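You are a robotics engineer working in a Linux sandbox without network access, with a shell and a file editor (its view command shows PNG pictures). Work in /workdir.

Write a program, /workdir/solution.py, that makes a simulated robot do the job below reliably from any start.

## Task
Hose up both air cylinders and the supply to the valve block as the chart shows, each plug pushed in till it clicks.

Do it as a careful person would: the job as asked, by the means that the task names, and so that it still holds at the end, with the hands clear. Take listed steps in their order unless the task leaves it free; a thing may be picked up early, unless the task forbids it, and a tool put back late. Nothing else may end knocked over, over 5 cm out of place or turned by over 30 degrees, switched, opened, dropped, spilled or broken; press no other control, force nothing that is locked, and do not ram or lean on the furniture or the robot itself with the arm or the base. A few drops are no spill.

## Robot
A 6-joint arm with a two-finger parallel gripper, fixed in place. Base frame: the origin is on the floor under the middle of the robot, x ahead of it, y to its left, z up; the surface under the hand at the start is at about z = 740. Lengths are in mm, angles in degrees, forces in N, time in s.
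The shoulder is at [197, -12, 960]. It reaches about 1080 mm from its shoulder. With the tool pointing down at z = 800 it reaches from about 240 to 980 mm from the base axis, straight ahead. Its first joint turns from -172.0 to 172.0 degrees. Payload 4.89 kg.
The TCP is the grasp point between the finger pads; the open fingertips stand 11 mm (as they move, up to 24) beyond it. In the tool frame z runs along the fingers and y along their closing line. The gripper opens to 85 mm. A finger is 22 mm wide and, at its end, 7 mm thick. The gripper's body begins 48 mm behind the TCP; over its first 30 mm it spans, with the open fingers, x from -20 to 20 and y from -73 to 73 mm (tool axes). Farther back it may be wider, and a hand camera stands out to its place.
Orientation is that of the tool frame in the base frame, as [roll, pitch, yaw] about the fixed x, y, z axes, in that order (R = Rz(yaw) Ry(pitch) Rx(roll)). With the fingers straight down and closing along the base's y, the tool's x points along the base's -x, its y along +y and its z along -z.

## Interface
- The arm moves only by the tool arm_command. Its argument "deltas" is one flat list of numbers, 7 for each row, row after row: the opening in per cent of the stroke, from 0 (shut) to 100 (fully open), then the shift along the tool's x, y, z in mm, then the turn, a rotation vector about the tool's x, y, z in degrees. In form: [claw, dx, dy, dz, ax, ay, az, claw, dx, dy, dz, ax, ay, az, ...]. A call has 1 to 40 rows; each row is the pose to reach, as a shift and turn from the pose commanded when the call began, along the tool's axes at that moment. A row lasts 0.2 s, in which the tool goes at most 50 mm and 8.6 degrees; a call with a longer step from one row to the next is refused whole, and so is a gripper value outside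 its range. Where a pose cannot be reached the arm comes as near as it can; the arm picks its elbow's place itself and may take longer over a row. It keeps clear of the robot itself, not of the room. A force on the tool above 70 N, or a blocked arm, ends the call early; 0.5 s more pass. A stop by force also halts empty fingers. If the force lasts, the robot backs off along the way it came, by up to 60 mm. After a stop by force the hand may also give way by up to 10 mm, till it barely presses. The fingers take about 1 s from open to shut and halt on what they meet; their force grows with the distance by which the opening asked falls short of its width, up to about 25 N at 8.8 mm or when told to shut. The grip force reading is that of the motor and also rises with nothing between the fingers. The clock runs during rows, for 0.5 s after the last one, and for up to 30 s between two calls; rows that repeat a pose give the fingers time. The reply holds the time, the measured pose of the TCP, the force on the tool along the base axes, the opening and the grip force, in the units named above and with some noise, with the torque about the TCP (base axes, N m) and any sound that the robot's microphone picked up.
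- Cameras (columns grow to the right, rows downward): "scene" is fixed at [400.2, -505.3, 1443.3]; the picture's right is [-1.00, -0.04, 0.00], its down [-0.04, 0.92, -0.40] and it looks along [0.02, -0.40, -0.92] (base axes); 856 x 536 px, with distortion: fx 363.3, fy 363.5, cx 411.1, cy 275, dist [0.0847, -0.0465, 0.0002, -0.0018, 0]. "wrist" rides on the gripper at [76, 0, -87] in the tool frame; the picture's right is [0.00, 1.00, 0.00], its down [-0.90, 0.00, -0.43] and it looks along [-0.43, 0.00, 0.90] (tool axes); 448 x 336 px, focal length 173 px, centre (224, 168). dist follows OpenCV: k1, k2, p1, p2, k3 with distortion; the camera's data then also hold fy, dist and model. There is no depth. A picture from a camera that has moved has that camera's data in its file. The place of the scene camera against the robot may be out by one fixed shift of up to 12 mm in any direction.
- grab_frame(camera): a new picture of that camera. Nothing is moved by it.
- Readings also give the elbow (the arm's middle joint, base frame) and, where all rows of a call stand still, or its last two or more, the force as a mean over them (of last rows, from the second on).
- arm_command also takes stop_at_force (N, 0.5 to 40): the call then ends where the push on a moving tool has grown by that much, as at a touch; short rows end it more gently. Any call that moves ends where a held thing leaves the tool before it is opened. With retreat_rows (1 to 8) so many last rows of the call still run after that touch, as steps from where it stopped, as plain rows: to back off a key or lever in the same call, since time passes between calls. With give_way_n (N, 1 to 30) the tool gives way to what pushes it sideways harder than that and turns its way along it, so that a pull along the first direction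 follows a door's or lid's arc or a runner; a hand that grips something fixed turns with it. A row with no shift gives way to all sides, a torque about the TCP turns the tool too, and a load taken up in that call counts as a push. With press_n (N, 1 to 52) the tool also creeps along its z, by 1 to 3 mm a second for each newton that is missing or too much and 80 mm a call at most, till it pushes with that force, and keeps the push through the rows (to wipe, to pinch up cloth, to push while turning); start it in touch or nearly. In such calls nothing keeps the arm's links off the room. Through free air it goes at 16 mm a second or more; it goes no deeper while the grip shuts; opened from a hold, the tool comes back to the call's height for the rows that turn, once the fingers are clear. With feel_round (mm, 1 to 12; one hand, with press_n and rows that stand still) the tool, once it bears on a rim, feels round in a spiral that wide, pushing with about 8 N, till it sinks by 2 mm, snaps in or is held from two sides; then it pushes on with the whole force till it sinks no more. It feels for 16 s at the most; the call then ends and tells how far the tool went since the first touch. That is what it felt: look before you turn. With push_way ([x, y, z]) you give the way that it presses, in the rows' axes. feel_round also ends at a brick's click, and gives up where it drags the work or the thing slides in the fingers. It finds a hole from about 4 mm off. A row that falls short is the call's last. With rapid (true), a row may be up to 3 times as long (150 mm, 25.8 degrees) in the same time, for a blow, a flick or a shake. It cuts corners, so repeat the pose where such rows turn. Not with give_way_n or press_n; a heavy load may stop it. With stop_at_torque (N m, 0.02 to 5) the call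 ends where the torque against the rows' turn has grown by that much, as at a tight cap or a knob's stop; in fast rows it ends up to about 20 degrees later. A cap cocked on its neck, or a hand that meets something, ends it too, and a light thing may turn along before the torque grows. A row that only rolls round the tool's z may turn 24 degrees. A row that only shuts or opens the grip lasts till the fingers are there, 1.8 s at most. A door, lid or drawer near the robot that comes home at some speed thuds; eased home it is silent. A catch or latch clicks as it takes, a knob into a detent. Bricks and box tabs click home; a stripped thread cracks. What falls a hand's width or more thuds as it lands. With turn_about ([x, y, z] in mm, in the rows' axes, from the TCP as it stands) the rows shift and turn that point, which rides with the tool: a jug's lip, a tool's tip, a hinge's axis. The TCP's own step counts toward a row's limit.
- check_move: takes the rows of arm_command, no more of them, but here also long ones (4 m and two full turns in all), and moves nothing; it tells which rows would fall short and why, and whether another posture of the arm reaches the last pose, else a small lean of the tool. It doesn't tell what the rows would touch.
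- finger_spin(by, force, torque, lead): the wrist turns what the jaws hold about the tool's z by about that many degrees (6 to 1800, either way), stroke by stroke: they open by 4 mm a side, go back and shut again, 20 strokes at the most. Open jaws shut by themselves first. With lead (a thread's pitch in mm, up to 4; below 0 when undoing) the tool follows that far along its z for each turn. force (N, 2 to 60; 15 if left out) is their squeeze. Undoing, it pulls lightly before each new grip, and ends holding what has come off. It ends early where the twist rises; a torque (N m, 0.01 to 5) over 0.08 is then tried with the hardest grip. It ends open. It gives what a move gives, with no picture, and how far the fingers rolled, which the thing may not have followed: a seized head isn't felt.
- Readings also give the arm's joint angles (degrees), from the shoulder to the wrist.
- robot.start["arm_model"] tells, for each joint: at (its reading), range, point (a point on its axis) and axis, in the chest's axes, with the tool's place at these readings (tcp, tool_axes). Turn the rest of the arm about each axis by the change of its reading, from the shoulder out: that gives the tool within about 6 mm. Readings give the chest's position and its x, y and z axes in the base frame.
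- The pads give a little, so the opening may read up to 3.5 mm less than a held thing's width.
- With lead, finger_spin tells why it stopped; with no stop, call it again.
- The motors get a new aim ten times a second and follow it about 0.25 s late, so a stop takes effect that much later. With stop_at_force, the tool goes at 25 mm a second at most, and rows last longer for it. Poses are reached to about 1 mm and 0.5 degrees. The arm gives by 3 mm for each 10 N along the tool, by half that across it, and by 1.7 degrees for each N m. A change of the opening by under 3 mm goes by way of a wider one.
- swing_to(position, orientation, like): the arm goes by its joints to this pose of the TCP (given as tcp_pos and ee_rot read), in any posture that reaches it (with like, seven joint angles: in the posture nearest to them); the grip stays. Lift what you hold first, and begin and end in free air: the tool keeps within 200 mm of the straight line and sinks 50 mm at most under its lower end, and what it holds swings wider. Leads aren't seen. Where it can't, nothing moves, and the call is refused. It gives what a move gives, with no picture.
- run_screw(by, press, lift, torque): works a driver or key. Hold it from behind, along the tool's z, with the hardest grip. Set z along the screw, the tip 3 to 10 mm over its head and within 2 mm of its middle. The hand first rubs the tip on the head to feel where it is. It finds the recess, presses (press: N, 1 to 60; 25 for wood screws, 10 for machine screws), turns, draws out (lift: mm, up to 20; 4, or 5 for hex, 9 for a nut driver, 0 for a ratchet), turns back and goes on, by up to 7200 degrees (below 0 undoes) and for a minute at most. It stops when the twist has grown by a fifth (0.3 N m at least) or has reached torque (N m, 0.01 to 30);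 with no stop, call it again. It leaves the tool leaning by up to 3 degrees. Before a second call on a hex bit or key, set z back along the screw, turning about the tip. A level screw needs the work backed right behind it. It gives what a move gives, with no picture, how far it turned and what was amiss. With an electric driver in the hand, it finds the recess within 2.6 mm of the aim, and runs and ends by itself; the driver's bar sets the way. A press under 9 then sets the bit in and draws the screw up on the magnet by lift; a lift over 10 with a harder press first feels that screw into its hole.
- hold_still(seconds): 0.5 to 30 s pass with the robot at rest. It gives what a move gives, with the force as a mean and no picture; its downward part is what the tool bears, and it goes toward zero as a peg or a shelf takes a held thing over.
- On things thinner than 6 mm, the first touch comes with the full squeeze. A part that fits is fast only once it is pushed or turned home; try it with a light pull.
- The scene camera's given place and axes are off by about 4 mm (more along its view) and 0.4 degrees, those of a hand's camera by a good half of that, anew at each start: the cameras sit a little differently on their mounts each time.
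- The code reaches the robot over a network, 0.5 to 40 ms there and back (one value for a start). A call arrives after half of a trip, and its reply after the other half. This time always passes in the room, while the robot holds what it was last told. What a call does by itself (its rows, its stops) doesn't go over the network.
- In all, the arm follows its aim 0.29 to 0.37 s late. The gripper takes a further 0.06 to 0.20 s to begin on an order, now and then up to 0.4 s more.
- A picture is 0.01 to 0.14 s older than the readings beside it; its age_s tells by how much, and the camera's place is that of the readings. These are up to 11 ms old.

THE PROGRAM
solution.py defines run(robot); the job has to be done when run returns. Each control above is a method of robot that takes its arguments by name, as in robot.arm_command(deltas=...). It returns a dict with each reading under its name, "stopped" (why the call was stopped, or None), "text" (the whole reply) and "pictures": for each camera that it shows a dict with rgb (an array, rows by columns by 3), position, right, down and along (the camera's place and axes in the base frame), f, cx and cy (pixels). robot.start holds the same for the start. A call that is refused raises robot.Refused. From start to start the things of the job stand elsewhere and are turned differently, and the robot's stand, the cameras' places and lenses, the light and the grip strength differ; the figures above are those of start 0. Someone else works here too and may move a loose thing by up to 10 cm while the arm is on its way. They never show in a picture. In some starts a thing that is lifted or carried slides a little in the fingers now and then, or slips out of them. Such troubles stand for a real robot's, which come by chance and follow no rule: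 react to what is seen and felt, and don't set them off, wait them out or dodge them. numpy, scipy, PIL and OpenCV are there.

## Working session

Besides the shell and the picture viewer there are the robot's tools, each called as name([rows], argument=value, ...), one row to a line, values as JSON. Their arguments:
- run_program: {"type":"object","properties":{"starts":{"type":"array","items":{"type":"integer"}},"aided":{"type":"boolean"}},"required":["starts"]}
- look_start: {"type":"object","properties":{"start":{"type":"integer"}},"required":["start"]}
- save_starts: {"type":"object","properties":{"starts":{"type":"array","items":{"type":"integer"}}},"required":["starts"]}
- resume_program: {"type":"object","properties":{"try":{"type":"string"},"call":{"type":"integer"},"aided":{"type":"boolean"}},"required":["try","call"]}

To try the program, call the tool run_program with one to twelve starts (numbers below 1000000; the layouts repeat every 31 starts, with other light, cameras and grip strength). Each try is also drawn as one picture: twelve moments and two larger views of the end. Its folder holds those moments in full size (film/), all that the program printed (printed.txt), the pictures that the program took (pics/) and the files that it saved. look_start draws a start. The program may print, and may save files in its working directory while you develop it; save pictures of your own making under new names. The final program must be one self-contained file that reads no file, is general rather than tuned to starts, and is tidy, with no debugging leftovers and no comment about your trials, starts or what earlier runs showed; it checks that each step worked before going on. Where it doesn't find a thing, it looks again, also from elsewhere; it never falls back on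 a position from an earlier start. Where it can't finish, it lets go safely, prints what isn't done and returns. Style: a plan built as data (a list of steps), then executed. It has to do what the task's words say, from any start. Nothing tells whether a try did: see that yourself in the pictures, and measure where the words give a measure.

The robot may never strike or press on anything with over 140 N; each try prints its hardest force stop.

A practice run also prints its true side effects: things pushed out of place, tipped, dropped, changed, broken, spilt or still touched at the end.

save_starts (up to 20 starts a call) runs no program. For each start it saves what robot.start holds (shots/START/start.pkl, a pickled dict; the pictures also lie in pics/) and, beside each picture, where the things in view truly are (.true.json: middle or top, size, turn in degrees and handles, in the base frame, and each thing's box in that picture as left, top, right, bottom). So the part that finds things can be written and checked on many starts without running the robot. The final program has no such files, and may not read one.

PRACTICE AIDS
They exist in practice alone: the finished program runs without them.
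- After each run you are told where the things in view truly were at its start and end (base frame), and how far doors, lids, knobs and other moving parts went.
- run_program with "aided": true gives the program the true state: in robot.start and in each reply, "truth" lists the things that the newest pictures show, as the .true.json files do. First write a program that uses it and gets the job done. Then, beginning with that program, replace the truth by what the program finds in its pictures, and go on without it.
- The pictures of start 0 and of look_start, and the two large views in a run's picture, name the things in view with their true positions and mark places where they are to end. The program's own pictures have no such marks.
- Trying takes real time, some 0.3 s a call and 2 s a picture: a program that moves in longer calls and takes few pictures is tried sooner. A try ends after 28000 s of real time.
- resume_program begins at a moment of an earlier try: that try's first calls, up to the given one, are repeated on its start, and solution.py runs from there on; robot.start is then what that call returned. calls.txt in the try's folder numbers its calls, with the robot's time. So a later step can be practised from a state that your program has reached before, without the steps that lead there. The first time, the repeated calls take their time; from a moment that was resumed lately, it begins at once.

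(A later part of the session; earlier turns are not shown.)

```bash
cd /workdir && cat src/g_task.py
```

```text
# ------------------------------------------------------------------ the job

OVERVIEWS = [Pose(np.array([x, y, 1080.0]), yaw) for x, y, yaw in
             ((450, -400, 90), (600, -450, 90), (300, -500, 90), (450, -300, 120), (200, -450, 50))]
PORT_VIEWS = [Pose(np.array(place, float), yaw, pitch) for place, yaw, pitch in (
    ((-170, 75, 122), 90, 25), ((-60, 60, 107), 35, 10), ((0, 50, 102), 90, 0), ((60, 60, 107), 145, 10),
    ((0, 90, 107), 90, 35), ((190, 75, 122), 90, 25), ((300, 70, 122), 115, 20))]
TABLE_VIEWS = [Pose(np.array([x, y, 195.0]), 90.0) for x, y in (
    (360, 20), (110, 10), (-110, 30), (-340, 10), (-360, 160), (-160, 190), (20, 140), (200, 190), (390, 160))]
PARKED = Pose(np.array([0.0, 190.0, 300.0]), 90.0)
# Aims at a bore, the likeliest first: how far the plug has tipped in the fingers, and a shift up and along.
AIMS = ((0, 0, 0), (3, 0, 0), (0, 1.5, 0), (6, 0, 0), (0, 0, 1.5), (0, 0, -1.5), (0, 3, 0), (9, 0, 0))
PATIENCE = 12           # setbacks in a row after which a step is given up


class Setback(Exception):
    """An attempt went wrong in a way that a new look and a new attempt may mend."""


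class Job:
    def __init__(self, robot):
        self.robot = robot
        self.arm = Arm(robot)
        self.mount = np.zeros(6)
        self.white = None
        self.scene = Scene(fitted={link: [] for link in CHART})
        self.scene_is_fresh = False
        self.hold = None
        self.way_back = []          # the poses by which the held thing can be put down safely
        self.failed = []            # where attempts on the present plug have gone wrong
        self.chance = np.random.default_rng(0)

    # ---- looking

    def look(self, pose=None):
        if pose is not None:
            self.arm.move(self.arm.within_reach(pose), rest=2)
        picture = self.robot.grab_frame(camera="wrist")["pictures"]["wrist"]
        return View(picture, self.arm.gap, self.white).locate(self.mount, self.arm.frame)

    def find_ports(self):
        """Find the rail, then measure it and the camera's mount on the ports' bores."""
        for overview in OVERVIEWS:
            self.rise()
            self.arm.frame, self.white = BASE, None
            view = self.look(overview)
            rough = find_rail(view)
            if rough is None:
                continue
            self.arm.frame, self.white = rough, view.white
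            rail, mount, misfits = calibrate([self.look(pose) for pose in PORT_VIEWS], rough)
            if len(misfits) >= 8 and np.median(misfits) < 0.35:
                self.arm.frame, self.mount = rail, mount
                return
        self.rise()
        self.arm.frame = BASE
        raise Setback("the valve block was not found")

    def survey(self):
        """Look over the ports and the table in front of them; after a failure, from other places."""
        self.arm.aim_fingers(85.0)
        poses = TABLE_VIEWS if self.arm.pose.place[1] < 100 else TABLE_VIEWS[::-1]
        scatter = 25.0 * bool(self.failed) * self.chance.uniform((-1, -0.2, -0.5), 1, (len(poses), 3))
        self.scene = Scene.seen_in([self.look(pose.shifted(by)).witness() for pose, by in zip(poses, scatter)])
        self.scene_is_fresh = True

    def look_closely(self, plug, grip):
        """Measure a plug from both sides and from above, on the way to it."""
        self.arm.aim_fingers(grip.gap)
        side = bearing(grip.pose.yaw + 90)
        over = Pose(plug.middle * (1, 1, 0) + 130 * UP, grip.pose.yaw)
        poses = [over.shifted(way * side) for way in (-75, 75)]
        poses = [pose.shifted(max(0, -10 - pose.place[1]) * OUT) for pose in poses]
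        poses.sort(key=lambda pose: np.linalg.norm(pose.place - self.arm.pose.place))
        seen = fit_plug(plug, [self.look(pose).witness() for pose in poses + [grip.entry.drawn_back(65)]])
        if seen.score < 0.7 or not seen.is_like(plug, 7.0):
            raise Setback("the plug is not where it was")
        if abs(seen.rise) < 5 and seen.middle[2] < PLUG_RADIUS + 1.5:
            seen.middle[2], seen.rise = PLUG_RADIUS, 0.0
        return seen

    def check_hold(self):
        """See how far the plug has slid in the fingers, and allow for it."""
        slide, clarity = sleeve_edge(self.look(), self.hold.plug_at(self.arm.pose))
        if clarity < 0.3 or not -9 < slide < 9.5:
            raise Setback("the plug has slid too far in the fingers")
        self.hold = self.hold.slid(slide)

    # ---- handling

    def rise(self):
        """Bring the empty hand up to where it clears the rail and the hoses."""
        pose = self.arm.pose
        if pose.place[2] < 125:
            self.arm.move(pose.drawn_back((125 - pose.place[2]) / -pose.axes[2, 2]), speed=120)

    def take(self, grip, width):
        """Close the fingers on something of this width. Returns the pose in which they closed."""
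        arm = self.arm
        arm.aim_fingers(grip.gap)
        arm.move(grip.entry.drawn_back(18), speed=100)
        arm.settle(grip.entry.drawn_back(17), within=1.0, tries=2)
        poses = [grip.entry, grip.entry.shifted(1.3 * grip.shove), grip.pose] if grip.shove.any() else [grip.pose]
        arm.move(*poses, speed=20, stop_at_force=6)
        if np.linalg.norm(grip.pose.place - arm.pose.place) > 3.5:
            raise Setback("something is in the fingers' way")
        arm.settle(grip.pose, tries=1)
        before = arm.pose
        arm.open_to(0.0)
        if not width - 3.5 < arm.gap < width + 3.0:
            arm.open_to(grip.gap)
            raise Setback("the fingers did not close on the right thing")
        return before

    def carry(self, *poses, speed=130.0, wary=False):
        """Move with something in the fingers; `wary` goes slowly and stops as soon as the hose catches."""
        manner = dict(speed=25.0, stop_at_force=7) if wary else dict(speed=speed, gently=True)
        went = self.arm.move(*map(self.arm.within_reach, poses), **manner)
        if self.arm.gap < 2.0 or "left the" in (self.arm.reading["stopped"] or ""):
            self.way_back = []
            raise Setback("it slipped out of the fingers")
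        if not went or np.linalg.norm(self.arm.force) > 10:
            raise Setback("the hose is caught")

    def let_go(self):
        """Put down whatever the fingers still hold, open them and draw the hand up."""
        arm, way, self.way_back, self.hold = self.arm, self.way_back, [], None
        if way and arm.gap > 2.0:
            arm.move(*map(arm.within_reach, way), speed=25, stop_at_force=6)
        if arm.claw == 0.0:
            arm.open_to(max(arm.gap + 11.5, 20.0))
        self.rise()

    def shift(self, shift):
        """Take a plug that can't be used as it lies into the open."""
        arm = self.arm
        self.failed += [shift.point, shift.goal.place]
        arm.aim_fingers(shift.grip.gap)
        arm.move(arm.within_reach(shift.grip.entry.drawn_back(110)))
        self.take(shift.grip, shift.width)
        self.carry(shift.grip.pose.drawn_back(14), shift.goal.drawn_back(14), wary=True)
        arm.move(shift.goal.drawn_back(1), speed=25, stop_at_force=4)
        if shift.run:
            arm.open_to(11.0)
            arm.move(*shift.run, speed=25, stop_at_force=7)
            arm.open_to(24.0)

    def draw_out_and_lay(self, pick, seat):
        """Lift a hose by its plug till it hangs free of the others, lay it down on top of them, and
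        turn the plug to its port so low that the tail stays where it was laid."""
        start, lay = self.arm.pose, pick.lay
        hanging, *descent = lay.poses(self.hold.pitch)
        lifted = start.drawn_back(50)
        top = Pose(np.array([start.place[0], np.clip(start.place[1], 120, 180), lay.hanging_height - 80]), start.yaw, start.pitch)
        free = top.shifted(np.clip((hanging.place - top.place) @ ALONG, -120, 120) * ALONG + 80 * UP)
        pinned = self.scene.inside_bows(pick.hose.path).max() > -10 or pick.hose.path[:, 1].min() < 5
        self.way_back = [lifted, start.drawn_back(3)]
        self.carry(*(lifted.toward(top, share) for share in (0, 0.33, 0.67, 1.0)), free, wary=pinned)
        self.way_back = [descent[-1], self.hold.pose_for(lay.spot(-60, PLUG_RADIUS + 4), hanging.yaw)]
        self.carry(self.arm.pose.toward(hanging, 0.5), hanging)
        self.carry(*descent)
        front = seat.shifted(50 * OUT + (LOW_HEIGHT - seat.place[2]) * UP)
        self.carry(front, speed=80)
        self.way_back = [seat.shifted(34 * OUT), front, *self.way_back]

    def bring_round(self, anchor, seat):
        """Carry the free plug of a half-fitted hose round to its port, so that the hose bows outward."""
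        start = self.arm.pose
        inward = unit((anchor.point(100.0) - start.place) * (1, 1, 0))
        lifted = start.shifted(25 * inward + (CARRY_HEIGHT - start.place[2]) * UP)
        ahead = seat.shifted(85 * OUT + (CARRY_HEIGHT - seat.place[2]) * UP)
        midway = lifted.toward(ahead, 0.5)
        midway.place[1] = max(midway.place[1], 140.0)
        self.way_back = [start.drawn_back(40), start.drawn_back(3)]
        self.carry(start.drawn_back(20), lifted, midway, ahead, wary=True)
        self.way_back = [seat.shifted(34 * OUT), ahead, midway, lifted, *self.way_back[1:]]

    def push_home(self, port, roll):
        """Find the bore with the held plug and push it in till it latches."""
        arm, middle = self.arm, PORTS[port] + SEATED * OUT
        self.carry(self.hold.pose_for(middle + 34 * OUT + 3 * UP, 90.0, roll), speed=80)
        for tip, up, along in AIMS:
            seat = self.hold.tipped(tip).pose_for(middle + up * UP + along * ALONG, 90.0, roll)
            ready = seat.shifted(20 * OUT)
            arm.move(ready, speed=30)
            arm.settle(ready, within=0.7)
            arm.nudge(-13 * OUT, speed=10, rest=2)
            if arm.force @ OUT < 9 and self.press(seat):
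                self.way_back = []
                return
            arm.nudge((1 + max(0, arm.force @ OUT) / 2.5) * OUT, rest=1)
            self.carry(ready, speed=40)
            self.check_hold()
        raise Setback("the plug did not go in")

    def press(self, seat):
        """Push a plug that stands in its bore on to the click, and try it with a light pull."""
        arm = self.arm
        for _ in range(6):
            to_go = (arm.pose.place - seat.place) @ OUT
            if arm.clicked or arm.force @ OUT > (24 if to_go < 6 else 13) or to_go < -3.5:
                break
            arm.nudge(-4 * OUT, speed=10, rest=2)
        deepest = arm.pose.place
        if not arm.clicked and (deepest - seat.place) @ OUT > 0:
            return False
        for _ in range(8):
            arm.nudge(np.clip((arm.force @ OUT + 7) / 3.5, 1, 5) * OUT, rest=2)
            if (arm.pose.place - deepest) @ OUT > 6:
                break
            if arm.force @ OUT < -5.5:
                arm.nudge(-4.5 * OUT, rest=1)
                return True
        return False

    def press_again(self, plug):
        """Seat a plug that stands in its port unlatched."""
        hold = Hold(plug.colour, np.array([-SLEEVE_GRIP, 0.0, 16.5]), 0.0)
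        seat = seated_pose(self.arm, hold, plug.port)
        grip = Grip(hold.pose_for(plug.middle, 90.0, seat.roll), 26.0, 0.0, np.zeros(3))
        self.arm.aim_fingers(grip.gap)
        self.arm.move(self.arm.within_reach(grip.pose.drawn_back(80)))
        self.take(grip, 2 * PLUG_RADIUS)
        if not self.press(seat):
            raise Setback("the plug did not latch")

    def plug_in(self, link):
        """Seat one more end of a link's hose, or bring it nearer to that."""
        arm, scene, fitted = self.arm, self.scene, self.scene.fitted[link]
        proud = [plug for plug in fitted if plug.is_proud]
        if proud:
            return self.press_again(proud[0])
        pick = (pick_second_end if fitted else pick_first_end)(arm, scene, link, self.failed)
        if pick is None:
            self.failed.append(PORTS[link.ports[0]])
            raise Setback("no plug of that hose is clearly in sight")
        stubborn = failures_at(pick.plug.middle, self.failed) % 3 == 2
        self.failed.append(pick.plug.middle)
        shift = plan_shift(arm, scene, pick, self.failed) if stubborn or not pick.grip else None
        if pick.grip and not shift:
            seen = self.look_closely(pick.plug, pick.grip)
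            pick.grip = grip_for_port(arm, seen, pick.port, scene.around(pick.hose, pick.plug))
            shift = None if pick.grip else plan_shift(arm, scene, pick, self.failed)
        if shift:
            return self.shift(shift)
        if not pick.grip:
            raise Setback("there is no place to take hold of the hose")
        roll = seated_pose(arm, Hold.of(seen, pick.grip.pose.shifted(-pick.grip.shove)), pick.port).roll
        self.hold = Hold.of(seen, self.take(pick.grip, 2 * PLUG_RADIUS).shifted(-pick.grip.shove))
        seat = self.hold.pose_for(PORTS[pick.port] + SEATED * OUT, 90.0, roll)
        if fitted:
            self.bring_round(fitted[0], seat)
        else:
            self.draw_out_and_lay(pick, seat)
        self.check_hold()
        self.push_home(pick.port, roll)

    # ---- the steps

    def fit(self, colour):
        """Work on the hoses of a colour till a new look shows all their plugs seated."""
        most, attempts, trouble = -1, 0, "its plug is not seated"
        while True:
            if not self.scene_is_fresh:
                self.survey()
            link = next_link(self.arm, self.scene, colour)
            if link is None:
                return
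            seated = sum(not plug.is_proud for ends in self.scene.fitted.values() for plug in ends)
            if seated > most:
                most, attempts, self.failed = seated, 0, []
            if attempts == PATIENCE:
                raise Setback(f"{link}: {trouble}")
            attempts, self.scene_is_fresh = attempts + 1, False
            try:
                self.plug_in(link)
            except Setback as setback:
                trouble = setback
            finally:
                self.let_go()

    def park(self):
        self.arm.aim_fingers(85.0)
        self.arm.move(PARKED)


@dataclass(frozen=True)
class Step:
    what: str
    action: object
    arguments: tuple = ()
    vital: bool = False


# The hoses go from the innermost bows outward, so that none bars the way to a port.
PLAN = [
    Step("find the ports", Job.find_ports, vital=True),
    *(Step(f"fit the {colour} hoses", Job.fit, (colour,)) for colour in COLOURS),
    *(Step(f"make good the {colour} hoses", Job.fit, (colour,)) for colour in COLOURS),
    Step("take the hand away", Job.park),
]


def run(robot):
    job = Job(robot)
    for step in PLAN:
        try:
            step.action(job, *step.arguments)
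        except (Setback, robot.Refused) as trouble:
            print(f"Could not {step.what} ({trouble}).")
            if step.vital:
                break
    undone = [str(link) for link in CHART if not job.scene.is_done(link)]
    print("Not done: " + "; ".join(undone) if undone else "All five hoses are plugged in at both ends.")
```

```bash
cd /workdir && cat dev/exp1.py; cat dev/dbg.py; cat dev/res.py; cat build.py
```

```text
def run(robot):
    job=Job(robot); preset(job); arm=job.arm
    for gap,off,lim in ((30,-15,12),(30,10,12),(40,-40,14)):
        job.survey(); link=CHART[4]
        pick=pick_second_end(arm,job.scene,link,[np.zeros(3)])
        if not pick.hose.overhangs: print('up',fmt(pick)); break
        s=plan_shift(arm,job.scene,pick,[]); src=pick.hose.ends[0].point(70.)
        for p in [s.goal]+s.run: p.yaw=heading(p.place-src)+off
        arm.aim_fingers(s.grip.gap); arm.move(arm.within_reach(s.grip.entry.drawn_back(110)))
        job.take(s.grip,s.width); job.carry(s.grip.pose.drawn_back(14),s.goal.drawn_back(14),wary=True)
        arm.move(s.goal.drawn_back(1),speed=25,stop_at_force=4); arm.open_to(gap)
        for k in range(0,len(s.run),2):
            ok=arm.move(*s.run[k:k+2],speed=25,stop_at_force=lim)
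            if k%4==0: job.look()
            if not ok: break
        job.look(); job.rise()
    job.park()


import pickle, os, time, traceback, functools
np.set_printoptions(precision=1, suppress=True, linewidth=200)
KNOWN=['clock','tcp_pos','ee_rot','force','moment','finger_gap','grasp_force','joint angles','elbow',"joints allow a turn about the tool's z of",'chest position','chest axes','mean force']
LOG=open('log.txt','w',buffering=1); STATE={'n':0,'calls':0,'tag':'','job':None,'quiet':False}
def log(*a): print(*a,file=LOG)
def fmt(x):
    if isinstance(x,Pose): return 'Pose%s%s'%(x.place,x.angles)
    if isinstance(x,Plug): return 'Plug(%s %s y%.0f r%.1f s%.2f)'%(x.colour,x.middle,x.yaw,x.rise,x.score)
    if isinstance(x,Grip): return 'Grip(%s gap %.0f cost %.0f shove %.0f)'%(fmt(x.pose),x.gap,x.cost,np.linalg.norm(x.shove))
    if isinstance(x,Pick): return 'Pick(%s %s %s lane %s)'%(fmt(x.plug),x.port,fmt(x.grip),x.lay and x.lay.lane)
    if isinstance(x,Shift): return 'Shift(%s w%.0f to %s run %s)'%(fmt(x.grip),x.width,fmt(x.goal),x.run and fmt(x.run[-1]))
    if isinstance(x,Hose): return 'Hose(%.1f)'%x.cost
    if isinstance(x,(Scene,View)): return type(x).__name__
    if isinstance(x,(tuple,list)): return '('+', '.join(map(fmt,x))+')'
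    if isinstance(x,np.ndarray) and x.ndim==2: return 'curve to %s'%x[-1,:2]
    if isinstance(x,float): return '%.1f'%x
    return str(x)
_send=Arm.send
def send(self,rows,**o):
    r=_send(self,rows,**o); STATE['calls']+=1; L=self.reading
    extra=[x for x in L['text'].split('\n') if x.split(':')[0] not in KNOWN]
    if not STATE['quiet'] or extra or L['stopped']: log('    #%d t%.0f'%(STATE['calls'],L['clock']),fmt(self.pose),'F',self.force,'gap',L['finger_gap'],L['stopped'] or '',extra or '',o or '')
    return r
Arm.send=send
_look=Job.look
def look(self,pose=None):
    if pose is not None: self.arm.move(self.arm.within_reach(pose),rest=2)
    real=self.robot
    class Spy:
        def grab_frame(s,**k):
            r=real.grab_frame(**k); STATE['calls']+=1; STATE['n']+=1; p=dict(r['pictures']['wrist']); p['rgb']=cv2.imencode('.png',np.ascontiguousarray(p['rgb']))[1]
            pickle.dump(dict(picture=p,gap=self.arm.gap,white=self.white,mount=self.mount,frame=(self.arm.frame.origin,self.arm.frame.yaw),pose=(self.arm.pose.place,*self.arm.pose.angles),hold=self.hold and vars(self.hold)),open('w%03d.pkl'%STATE['n'],'wb'))
            return r
    self.robot=Spy()
    try: return _look(self)
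    finally: self.robot=real
Job.look=look
def spy(name,quiet=False):
    f=getattr(Job,name,None)
    if f is None: return
    @functools.wraps(f)
    def g(self,*a,**k):
        n=STATE['n']; q=STATE['quiet']; STATE['quiet']=quiet or q
        if name in('shift','press_again'): STATE.setdefault('notes',[]).append(name)
        log('>',name,*map(fmt,a),'[call %d]'%STATE['calls'])
        try: r=f(self,*a,**k)
        except Setback as e:
            log('!',name,e,'pics %d-%d'%(n+1,STATE['n']))
            if name=='plug_in': STATE.setdefault('notes',[]).append(a[0].colour[0]+':'+str(e)[:24])
            raise
        finally: STATE['quiet']=q
        if r is not None or STATE['n']>n: log('<',name,fmt(r),'pics %d-%d'%(n+1,STATE['n']) if STATE['n']>n else '')
        if name=='survey':
            r=self.scene
            log('   ',[(h.ends[0].colour[0],round(float(h.cost),1),h.ends[1].score>0) for h in r.hoses if h.cost>9 or not h.ends[1].score],{c[0]:round(float(m),1) for c,m in r.margins.items()},len(r.plugs),' '.join('%.1f'%p.middle[1] for e in r.fitted.values() for p in e))
            pickle.dump(dict(pics=(n+1,STATE['n']),seated={(l.colour,l.ports):[p.port for p in e] for l,e in r.fitted.items()},hoses=[(h.ends[0].colour,h.path) for h in r.hoses],plugs=[(p.colour,p.middle,p.yaw,p.rise,p.score) for p in r.plugs]),open('s%03d.pkl'%(n+1),'wb'))
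            return
        if name=='check_hold': log('    hold',self.hold.middle)
        if name=='find_ports': log('    frame',self.arm.frame,self.mount)
        return r
    setattr(Job,name,g)
for _n in ('find_ports','survey','look_closely'): spy(_n,True)
for _n in ('take','shift','bring_round','draw_out_and_lay','push_home','press','press_again','let_go','plug_in','check_hold'): spy(_n)
def spyf(name):
    f=globals()[name]
    def g(*a):
        r=f(*a); log('=',name,fmt(r)); return r
    globals()[name]=g
for _n in ('pick_first_end','pick_second_end','plan_shift'): spyf(_n)
_carry=Job.carry
def carry(self,*p,**k):
    try: return _carry(self,*p,**k)
    finally:
        if SNAP and self.hold and self.hold.colour=='red': self.robot.grab_frame(camera='scene'); STATE['calls']+=1
Job.carry=carry
SNAP=True
_run=run
def run(robot):
    t=time.time()
    try: _run(robot)
    except Exception: log(traceback.format_exc()); print(traceback.format_exc()[-600:])
    print('wall %.0f cpu %.0f pics %d'%(time.time()-t,time.process_time(),STATE['n']),STATE.get('notes',''))
# usage: res.py RUN:call ... -> dev/dbg_res.py (debug hooks + the calibrations of those moments), and builds
import sys,pickle,os
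import numpy as np
T={}
for a in sys.argv[1:]:
    d,c=a.split(':'); r=pickle.load(open(f'runs/{d}/w020.pkl','rb'))
    t=[float(l.split()[1]) for l in open(f'runs/{d}/calls.txt') if l.split()[0]==c][0]
    T[t]=(r['frame'][0].tolist(),float(r['frame'][1]),r['mount'].tolist(),np.asarray(r['white']).tolist())
open('dev/dbg_res.py','w').write(open('dev/dbg.py').read()+'''
RESUME=%r
def preset(job):
    o,y,m,w=RESUME[min(RESUME,key=lambda t:abs(t-job.robot.start['clock']))]
    job.arm.frame,job.mount,job.white=Frame(np.array(o),y),np.array(m),np.array(w,np.float32)
PLAN[0]=Step('preset',preset)
'''%T)
os.system('python3 build.py dev/dbg_res.py')
import sys,glob
def build(parts,out):
    open(out,'w').write(''.join(open(p).read() for p in parts))
if __name__=='__main__':
    build(sorted(glob.glob('src/*.py'))+sys.argv[1:],'solution.py')
    build(sorted(glob.glob('src/*.py')),'lib.py')
```

```bash
cd /workdir && cat src/a_geom.py src/d_arm.py src/e_grip.py
```

```text
"""Hose up two air cylinders and the supply to a valve block, guided by the wrist camera.

Lengths are in mm, angles in degrees, forces in N. Once the rail with the valve block is found,
everything is told in the rail's frame: the origin is on the table under the mouth of the block's
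middle port, x runs along the rail toward the supply, y out of the ports and z up.
"""
import itertools
from dataclasses import dataclass, field

import cv2
import numpy as np
from scipy import ndimage
from scipy.optimize import least_squares
from scipy.spatial import cKDTree
from scipy.spatial.transform import Rotation

PORT_HEIGHT = 47.0
PORTS = {name: np.array([x, 0.0, PORT_HEIGHT]) for name, x in {
    "supply P": 360, "cylinder B1": 238, "cylinder A1": 142,
    "valve A1": 68, "valve B1": 34, "valve P": 0, "valve B2": -34, "valve A2": -68,
    "cylinder A2": -142, "cylinder B2": -238}.items()}
BORE_RADIUS = 4.7
VALVE_BLOCK = ((-91, -68, 0), (91, -7, 77))
FIXTURES = np.array([                                       # boxes, by two opposite corners
    VALVE_BLOCK,
    ((-90, -72, 77), (90, -40, 92)),                        # its coils
    ((-323, -72, 0), (409, 0, 6)),                          # base plate
    ((127, -60, 0), (253, -7, 71)), ((-253, -60, 0), (-127, -7, 71)),    # cylinders
    ((253, -45, 27), (300, -22, 52)), ((-300, -45, 27), (-253, -22, 52)),  # their rods
    ((338, -57, 0), (382, -7, 77)), ((346, -52, 77), (374, -24, 92)),     # supply
], float)
TABLE_EDGE = 305.0      # in front of the ports
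TABLE_Z = 740.0         # nominal, in the base frame; the true height comes from the rail's fit

HOSE_LENGTH = {"blue": 270.0, "yellow": 410.0, "red": 580.0}    # between the plugs
COLOURS = tuple(HOSE_LENGTH)
HOSE_RADIUS = 3.25
PLUG_RADIUS = 7.5
PLUG_HALF = 25.0        # from a plug's middle to its tip, and to where the hose begins
SEATED = 11.0           # how far a latched plug's middle stands out of the port


@dataclass(frozen=True)
class Link:
    colour: str
    ports: tuple

    def other(self, port):
        return self.ports[port == self.ports[0]]

    def __str__(self):
        return f"the {self.colour} hose from {self.ports[0]} to {self.ports[1]}"


CHART = (
    Link("blue", ("valve A1", "cylinder A1")), Link("blue", ("valve A2", "cylinder A2")),
    Link("yellow", ("valve B1", "cylinder B1")), Link("yellow", ("valve B2", "cylinder B2")),
    Link("red", ("valve P", "supply P")),
)

ALONG, OUT, UP = np.eye(3)
FAR = 1e4


# ------------------------------------------------------------------ geometry

def unit(v):
    v = np.asarray(v, float)
    return v / np.maximum(np.linalg.norm(v, axis=-1, keepdims=True), 1e-9)


def turn(axis, degrees):
    return Rotation.from_rotvec(unit(axis) * degrees, degrees=True).as_matrix()


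def wrap(degrees):
    return (degrees + 180.0) % 360.0 - 180.0


def heading(v):
    return float(np.degrees(np.arctan2(v[1], v[0])))


def bearing(yaw, rise=0.0):
    """The unit vector with this heading and this angle over the level."""
    yaw, rise = np.broadcast_arrays(np.radians(yaw), np.radians(rise))
    return np.stack([np.cos(yaw) * np.cos(rise), np.sin(yaw) * np.cos(rise), np.sin(rise)], -1)


def sample(image, pixels):
    """Bilinear lookup of an image at an array of (column, row) places."""
    flat = np.ascontiguousarray(pixels, np.float32).reshape(-1, 2)
    count = len(flat)
    flat = np.concatenate([flat, np.zeros((1024 - count % 1024, 2), np.float32)]).reshape(-1, 1024, 2)
    values = cv2.remap(image, flat, None, cv2.INTER_LINEAR, borderMode=cv2.BORDER_CONSTANT)
    return values.reshape((-1,) + image.shape[2:])[:count].reshape(pixels.shape[:-1] + image.shape[2:])


@dataclass
class Frame:
    """An upright frame, told in the base frame."""
    origin: np.ndarray
    yaw: float

    @property
    def axes(self):
        return turn(UP, self.yaw)

    def local(self, points):
        return (np.asarray(points, float) - self.origin) @ self.axes


BASE = Frame(np.zeros(3), 0.0)


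# ------------------------------------------------------------------ pictures

def gripper_mask(shape, gap):
    """The part of a wrist picture that the gripper may cover at this opening."""
    share = gap / 85.0
    inner, top = 2 + 52 * share, 176 + 12 * share ** 2
    half = [(inner, top), (inner + 28, top), (inner + 58, top + 56), (224, 290 - 10 * share),
            (224, 336), (0, 336), (0, 280), (inner + 12 * share, 280), (inner, top + 34)]
    mask = np.zeros(shape, np.uint8)
    for side in (-1, 1):
        cv2.fillPoly(mask, [np.int32([(224 + side * x, y) for x, y in half])], 1)
    return mask > 0


class View:
    """A wrist picture with the camera's pose and how much each pixel shows of each hose colour."""

    def __init__(self, picture, gap, white=None):
        self.given_place = np.array(picture["position"], float)
        self.given_axes = np.column_stack([picture["right"], picture["down"], picture["along"]])
        self.focal = float(picture["f"])
        self.centre = np.array([picture["cx"], picture["cy"]]) - 0.5
        self.locate(np.zeros(6), BASE)
        rgb = np.asarray(picture["rgb"], np.float32)
        self.clear = np.float32(~gripper_mask(rgb.shape[:2], gap))
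        backdrop = rgb[self.clear > 0]
        self.white = np.median(backdrop, 0) if white is None else white
        rgb = np.float32(rgb / self.white * (self.white[1] / np.median(backdrop[:, 1])))
        r, g, b = cv2.split(rgb)
        light = rgb.max(2) + 0.15
        self.tint = {
            "red": np.clip((r - np.maximum(g, b) - 1.5 * np.maximum(g - b, 0)) / light / 0.48, 0, 1),
            "yellow": np.clip((np.minimum(r, g) - b - 0.7 * np.maximum(r - g, 0)) / light / 0.36, 0, 1),
            "blue": np.clip(((b - r) / light - 0.08) / 0.42, 0, 1),
        }
        self.brass = np.clip((r - b) / light / 0.3, 0, 1)
        self.bright = r

    def locate(self, mount, frame):
        """Tell the camera's pose in `frame`; `mount` is its true shift and turn from the given pose."""
        self.place = frame.local(self.given_place + self.given_axes @ mount[:3])
        self.axes = frame.axes.T @ self.given_axes @ Rotation.from_rotvec(mount[3:], degrees=True).as_matrix()
        return self

    def project(self, points):
        v = (np.asarray(points) - self.place) @ self.axes
        return self.centre + self.focal * v[..., :2] / np.maximum(v[..., 2:], 1e-3)

    def sees(self, points):
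        return sample(self.clear, self.project(points)) > 0.99

    def depth_to(self, boxes, margin):
        """For each pixel, the distance at which its ray meets one of the boxes, grown by `margin`."""
        rows, columns = np.indices(self.clear.shape)
        flat = (np.dstack([columns, rows]) - self.centre) / self.focal
        rays = unit(np.dstack([flat, np.ones_like(rows)]) @ self.axes.T)
        slowness = np.ascontiguousarray(1 / (rays.transpose(2, 0, 1) + 1e-9), np.float32)
        depth = np.full(rows.shape, FAR, np.float32)
        for box in np.asarray(boxes, float):
            a, b = (np.float32(side - self.place)[:, None, None] * slowness for side in box + [[-margin], [margin]])
            enter, leave = np.minimum(a, b).max(0), np.maximum(a, b).min(0)
            np.minimum(depth, enter, out=depth, where=(enter < leave) & (enter > 0))
        return depth

    def witness(self):
        """For each colour, how far each pixel can tell whether that colour is behind it: not where
        the gripper or another hose covers it, nor where the rail has a like colour."""
        nuts = [(port - (10, 7, 10), port + (10, 0, 10)) for port in PORTS.values()]
        alike = {"blue": self.depth_to([VALVE_BLOCK], 3.0) < FAR, "yellow": self.depth_to(nuts, 2.0) < FAR, "red": 0}
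        anything = sum(self.tint.values())
        self.rail_depth = self.depth_to(FIXTURES, -1.0)
        self.trust = {colour: np.float32(self.clear * (1 - alike[colour]) * np.clip(1 - 2.5 * (anything - tint), 0, 1))
                      for colour, tint in self.tint.items()}
        return self


# ------------------------------------------------------------------ the arm

@dataclass
class Pose:
    """The TCP's place, with the fingers down and the camera's side toward `yaw` (not wrapped), then
    rolled about the tool's x and pitched about its y. A positive pitch lowers the camera."""
    place: np.ndarray
    yaw: float
    pitch: float = 0.0
    roll: float = 0.0

    @property
    def axes(self):
        return Rotation.from_euler("ZXY", (self.yaw, self.roll, self.pitch), degrees=True).as_matrix() * (1, -1, -1)

    @property
    def angles(self):
        return np.array([self.yaw, self.pitch, self.roll])

    def local(self, points):
        return (np.asarray(points) - self.place) @ self.axes

    def shifted(self, by):
        return Pose(self.place + by, *self.angles)

    def drawn_back(self, by):
        return self.shifted(-by * self.axes[:, 2])

    def toward(self, other, share):
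        return Pose(self.place + share * (other.place - self.place),
                    *(self.angles + share * (other.angles - self.angles)))


class Arm:
    """Moves the tool through poses given in `frame` and keeps the newest readings."""
    WRIST, FOREARM_END, SIDESTEP, STRETCH = 242.0, 99.7, 133.3, 800.0

    def __init__(self, robot):
        self.robot = robot
        self.reading = robot.start
        self.frame = BASE
        self.claw = 100.0

    @property
    def hub(self):
        start = self.robot.start
        return self.frame.local(np.add(start["arm_model"]["point"][0], start["chest position"]))

    @property
    def pose(self):
        turned = Rotation.from_euler("xyz", self.reading["ee_rot"], degrees=True)
        yaw, roll, pitch = (turned * Rotation.from_euler("x", 180, degrees=True)).as_euler("ZXY", degrees=True)
        joints = self.reading["joint angles"]
        rough = 180.0 + joints[0] - joints[-1]
        return Pose(self.frame.local(self.reading["tcp_pos"]), rough + wrap(yaw - rough) - self.frame.yaw, pitch, roll)

    @property
    def gap(self):
        return self.reading["finger_gap"]

    @property
    def force(self):
        return np.array(self.reading.get("mean force", self.reading["force"]), float) @ self.frame.axes

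    @property
    def clicked(self):
        heard = [line for line in self.reading["text"].splitlines() if line.startswith("heard")]
        return any("snap" in line or "click" in line for line in heard)

    def swing(self, wrist):
        """The first joint's angle for a wrist at this offset from the hub, and how many degrees further
        it may turn before the elbow meets the robot's own mast."""
        x, y, z = np.moveaxis(wrist, -1, 0)
        radius = np.maximum(np.hypot(x, y), self.SIDESTEP)
        swing = np.degrees(np.arctan2(y, x) - np.arcsin(self.SIDESTEP / radius))
        return swing, swing + self.frame.yaw + 77 + 0.045 * radius - np.interp(z, (100, 430, 700), (0, 5, 19))

    def overreach(self, places):
        """Roughly how far each place on the table lies outside of what the upright tool reaches with ease."""
        wrists = places + self.WRIST * UP - self.hub
        return np.maximum(0, np.linalg.norm(wrists[..., :2], axis=-1) - 870) + 8 * np.maximum(0, 4 - self.swing(wrists)[1])

    def reaches(self, pose):
        """Whether the arm gets to a pose with its elbow bent and its joints inside their ranges."""
        axes = pose.axes
        wrist = pose.place - self.WRIST * axes[:, 2] - self.hub
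        swing, spare = self.swing(wrist)
        if spare < 0 or np.hypot(*wrist[:2]) < 280:
            return False
        across = bearing(swing + 90)
        link = unit(np.cross(across, axes[:, 2]))
        forearm_end = wrist + self.FOREARM_END * link - self.SIDESTEP * across
        spin = np.degrees(np.arctan2(link @ axes[:, 1], link @ axes[:, 0]))
        rough = 180.0 + swing - pose.yaw
        return np.linalg.norm(forearm_end) < self.STRETCH and abs(rough + wrap(-spin - rough)) < 168

    def within_reach(self, pose):
        """This pose, moved away from the mast, or leaned outward and drawn in, as far as the arm needs."""
        spare = self.swing(pose.place - self.WRIST * pose.axes[:, 2] - self.hub)[1]
        outward = unit((pose.place - self.hub) * (1, 1, 0))
        if spare < 0:
            outward = bearing(heading(outward) - 130)
        pitch, roll = -outward @ bearing(pose.yaw), outward @ bearing(pose.yaw + 90)
        for k in range(120):
            lean = min(2 * k, 30) * (spare >= 0)
            leaned = Pose(pose.place - outward * 3 * k, pose.yaw, pose.pitch + lean * pitch, pose.roll + lean * roll)
            if self.reaches(leaned):
                return leaned
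        return pose

    def send(self, rows, **options):
        self.reading = self.robot.arm_command(deltas=[float(v) for row in rows for v in row], **options)
        return not self.reading["stopped"]

    def move(self, *goals, speed=220.0, spin=40.0, rest=0, gently=False, **options):
        """Go through the poses at this many mm and degrees a second, passing over any that the arm falls short of.
        `gently` eases each start and stop, so that a hanging hose doesn't swing. False if stopped on the way."""
        steps, left = [self.pose], [goals[1:]]
        for k, goal in enumerate(goals):
            last, turns = steps[-1], goal.angles - steps[-1].angles
            time = max(np.linalg.norm(goal.place - last.place) / speed,
                       min(np.abs(turns).sum(), 1.3 * np.linalg.norm(turns)) / spin)
            count = max(1, int(np.ceil(time / 0.2)))
            steps += [last.toward(goal, i / count) for i in range(1, count + 1)]
            left += [goals[k + 1:]] * count
        count, batch_size = len(steps) - 1, 40
        marks = np.r_[np.arange(1, count + 1), np.full(rest, count)]
        if gently:
            calls = int(np.ceil(count / 25))
            batch_size = max(14, int(np.ceil(1.6 * count / calls)))
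            eased = 0.5 - 0.5 * np.cos(np.pi * np.arange(1, batch_size + 1) / batch_size)
            marks = (np.arange(calls)[:, None] + eased).ravel() * count / calls
        poses = [steps[int(mark)].toward(steps[min(int(mark) + 1, count)], mark % 1) for mark in marks]
        start = steps[0]
        for first in range(0, len(poses), batch_size):
            batch = poses[first:first + batch_size]
            turns = Rotation.from_matrix([start.axes.T @ step.axes for step in batch]).as_rotvec(degrees=True)
            if not self.send([[self.claw, *start.local(step.place), *by] for step, by in zip(batch, turns)], **options):
                return False
            if "out of reach" in self.reading["text"]:
                later = left[np.linalg.norm([step.place - self.pose.place for step in steps], axis=1).argmin()]
                return not later or self.move(*later, speed=speed, spin=spin, rest=rest, gently=gently, **options)
            start = batch[-1]
        return True

    def settle(self, goal, within=0.8, tries=4):
        """Take out what is left of the error after a move through free air."""
        for _ in range(tries):
            now = self.pose
            if np.linalg.norm(now.place - goal.place) < within and np.abs(now.angles - goal.angles).max() < 0.7:
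                return
            self.move(now.toward(goal, 0.8), speed=30.0)

    def nudge(self, by, speed=25.0, rest=0, **options):
        """Shift the commanded pose, whatever the tool bears. False if stopped."""
        shift = np.asarray(by, float) @ self.pose.axes
        count = int(np.clip(np.ceil(np.linalg.norm(shift) / speed / 0.2), 1, 40 - rest))
        shares = [k / count for k in range(1, count + 1)] + [1.0] * rest
        return self.send([[self.claw, *(share * shift), 0, 0, 0] for share in shares], **options)

    def aim_fingers(self, gap):
        """Set the opening for the moves that follow."""
        self.claw = float(np.clip(gap / 85.0 * 100.0, 0.0, 100.0))

    def open_to(self, gap):
        self.aim_fingers(gap)
        self.nudge(np.zeros(3))


# ------------------------------------------------------------------ where to take hold

FINGERTIP = 24.0        # beyond the TCP, at the small openings used here
SLEEVE_GRIP = 12.0      # how far behind a plug's middle the pads' middle goes
CARRY_HEIGHT = 110.0    # of the TCP, over the seated plugs
LOW_HEIGHT = 90.0       # the same, just clearing them
RAIL_SKIN = np.concatenate([
    np.stack(np.meshgrid(*(np.linspace(a, b, int((b - a) / 7) + 2) for a, b in zip(low, high))), -1).reshape(-1, 3)
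    for low, high in [*FIXTURES, *((port - (9, 7, 10), port + (9, 0, 10)) for port in PORTS.values())]])


def room_for_hand(pose, gap, points):
    """The least distance from the gripper and its camera to any of the points."""
    x, y, z = pose.local(points).T
    up, half = FINGERTIP - z, gap / 2
    width = np.interp(up, (20, 21, 38, 45, 60, 80, 105), (half + 7.5, half + 12, half + 12, half + 30, half + 38, 66, 66))
    depth = np.interp(up, (38, 45, 100, 105), (11, 20, 20, 45))
    gripper = np.max([np.abs(x) - depth, np.abs(y) - width, -up], 0)
    camera = np.max([np.abs(x - 66) - 30, np.abs(y) - 45, z + 70], 0)
    return np.minimum(gripper, camera).min(initial=FAR)


def room_for_fingers(pose, gap, things):
    """The least distance from the fingers, and the space between them, to balls given as (x, y, z, radius)."""
    x, y, z = pose.local(things[:, :3]).T
    return (np.max([np.abs(x) - 11, np.abs(y) - gap / 2 - 7.5, z - FINGERTIP], 0) - things[:, 3]).min(initial=FAR)


@dataclass
class Grip:
    """With a `shove`, the fingers first come down that far to the side of `pose`, stay above the
    neighbouring hose there and push the plug away from it."""
    pose: Pose
    gap: float
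    cost: float
    shove: np.ndarray

    @property
    def entry(self):
        return self.pose.shifted(-self.shove).drawn_back(9.5 * self.shove.any())


def grips_at(arm, point, yaws, radius, things, pitches, rolls):
    """The ways to pinch a lying cylinder at this point of its axis, the best first."""
    things = things[np.linalg.norm(things[:, :2] - point[:2], axis=1) < 110]
    rigid = np.concatenate([RAIL_SKIN[np.linalg.norm(RAIL_SKIN - point, axis=1) < 190],
                            things[(things[:, 3] > HOSE_RADIUS) & (things[:, 2] > 40), :3] + PLUG_RADIUS * UP])
    grips = []
    for yaw, pitch, roll in itertools.product(yaws, pitches, rolls):
        axes = Pose(point, yaw, pitch, roll).axes
        sag = 11 * abs(axes[2, 0]) + (radius + 7.5) * abs(axes[2, 1])
        depths = {min(19.0 - 1.5 * radius, (point[2] - floor - sag) / -axes[2, 2]) for floor in (0.7, 2 * HOSE_RADIUS + 1)}
        shoves = (0, -8, 8, -14, 14, -21, 21) if radius == PLUG_RADIUS and not roll else (0,)
        for depth in depths:
            pose = Pose(point - (FINGERTIP - depth) * axes[:, 2], yaw, pitch, roll)
            if (depth + 9 * abs(axes[2, 0]) < 0.16 * radius + 0.7
                    or not arm.reaches(pose) or not arm.reaches(pose.drawn_back(70))):
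                continue
            for play, shove in itertools.product((6.0, 4.0, 2.5), shoves):
                grip = Grip(pose.shifted(shove * axes[:, 1]), 2 * (radius + play), 0.0, shove * axes[:, 1])
                fingers, entry = (room_for_fingers(at, grip.gap, things) for at in (grip.pose, grip.entry))
                if min(fingers, entry) > 0:
                    hand = min(room_for_hand(at, grip.gap, rigid) for at in (grip.pose, grip.entry))
                    grip.cost = (2 * abs(pitch) + 6 * abs(roll) + 3 * (6 - play) + 1.5 * abs(shove) + 8 * max(0, 4 - depth)
                                 + 3 * max(0, 7 - hand) + 8 * max(0, 4 + 0.2 * abs(shove) - fingers, 3 - entry))
                    if hand > 2.0:
                        grips.append(grip)
    return sorted(grips, key=lambda grip: grip.cost)


@dataclass
class Hold:
    """A plug in the fingers: its middle in the tool's frame, and the pitch that levels it."""
    colour: str
    middle: np.ndarray
    pitch: float

    @classmethod
    def of(cls, plug, pose):
        back = plug.back @ pose.axes
        return cls(plug.colour, pose.local(plug.middle) * (1, 0, 1), -np.degrees(np.arctan2(back[2], back[0])))

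    @property
    def back(self):
        return bearing(0.0, -self.pitch)

    def slid(self, way_back):
        return Hold(self.colour, self.middle + way_back * self.back, self.pitch)

    def tipped(self, degrees):
        """This hold after the hose's weight has turned the plug's tip up between the pads."""
        return Hold(self.colour, self.slid(SLEEVE_GRIP).middle, self.pitch - degrees).slid(-SLEEVE_GRIP)

    def pose_for(self, middle, yaw, roll=0.0):
        axes = Pose(middle, yaw, self.pitch, roll).axes
        return Pose(middle - axes @ self.middle, yaw, self.pitch, roll)

    def plug_at(self, pose):
        back = pose.axes @ self.back
        return Plug(self.colour, pose.place + pose.axes @ self.middle, heading(back), np.degrees(np.arcsin(back[2])))


def seated_pose(arm, hold, port):
    """The pose that seats the held plug in a port, rolled about the plug no more than the reach asks; or None."""
    for roll in (0, -10, -20, -28, -35, -42, -48):
        pose = hold.pose_for(PORTS[port] + SEATED * OUT, 90.0, roll)
        if arm.reaches(pose.shifted(-10 * OUT)) and arm.reaches(pose.shifted(60 * OUT + 40 * UP)):
            return pose if room_for_hand(pose, 26.0, RAIL_SKIN) > 2.0 else None
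    return None


def tool_yaw(yaw):
    """The turn of this heading that lies nearest to the ports' own."""
    return 90.0 + wrap(yaw - 90.0)


def grip_for_port(arm, plug, port, things):
    """The best grip on a plug with which the arm can also seat it in the port, or None."""
    if plug.score and abs(plug.rise) < 25:
        for grip in grips_at(arm, plug.point(SLEEVE_GRIP), [tool_yaw(plug.yaw)], PLUG_RADIUS, things,
                             (0, 10, 20, 28), (0, -6, 6, -12, 12)):
            if seated_pose(arm, Hold.of(plug, grip.pose.shifted(-grip.shove)), port):
                return grip
    return None


def balls(paths=(), plugs=()):
    """Hoses and plugs as rows of (x, y, z, radius)."""
    return np.concatenate([np.zeros((0, 4))] + [np.c_[path, np.full(len(path), HOSE_RADIUS)] for path in paths] + [
        np.c_[plug.point([-21.0, -14, -3, 4, 11, 18]), (4, 4, 8, 7.5, 7.5, 7)] for plug in plugs])
```

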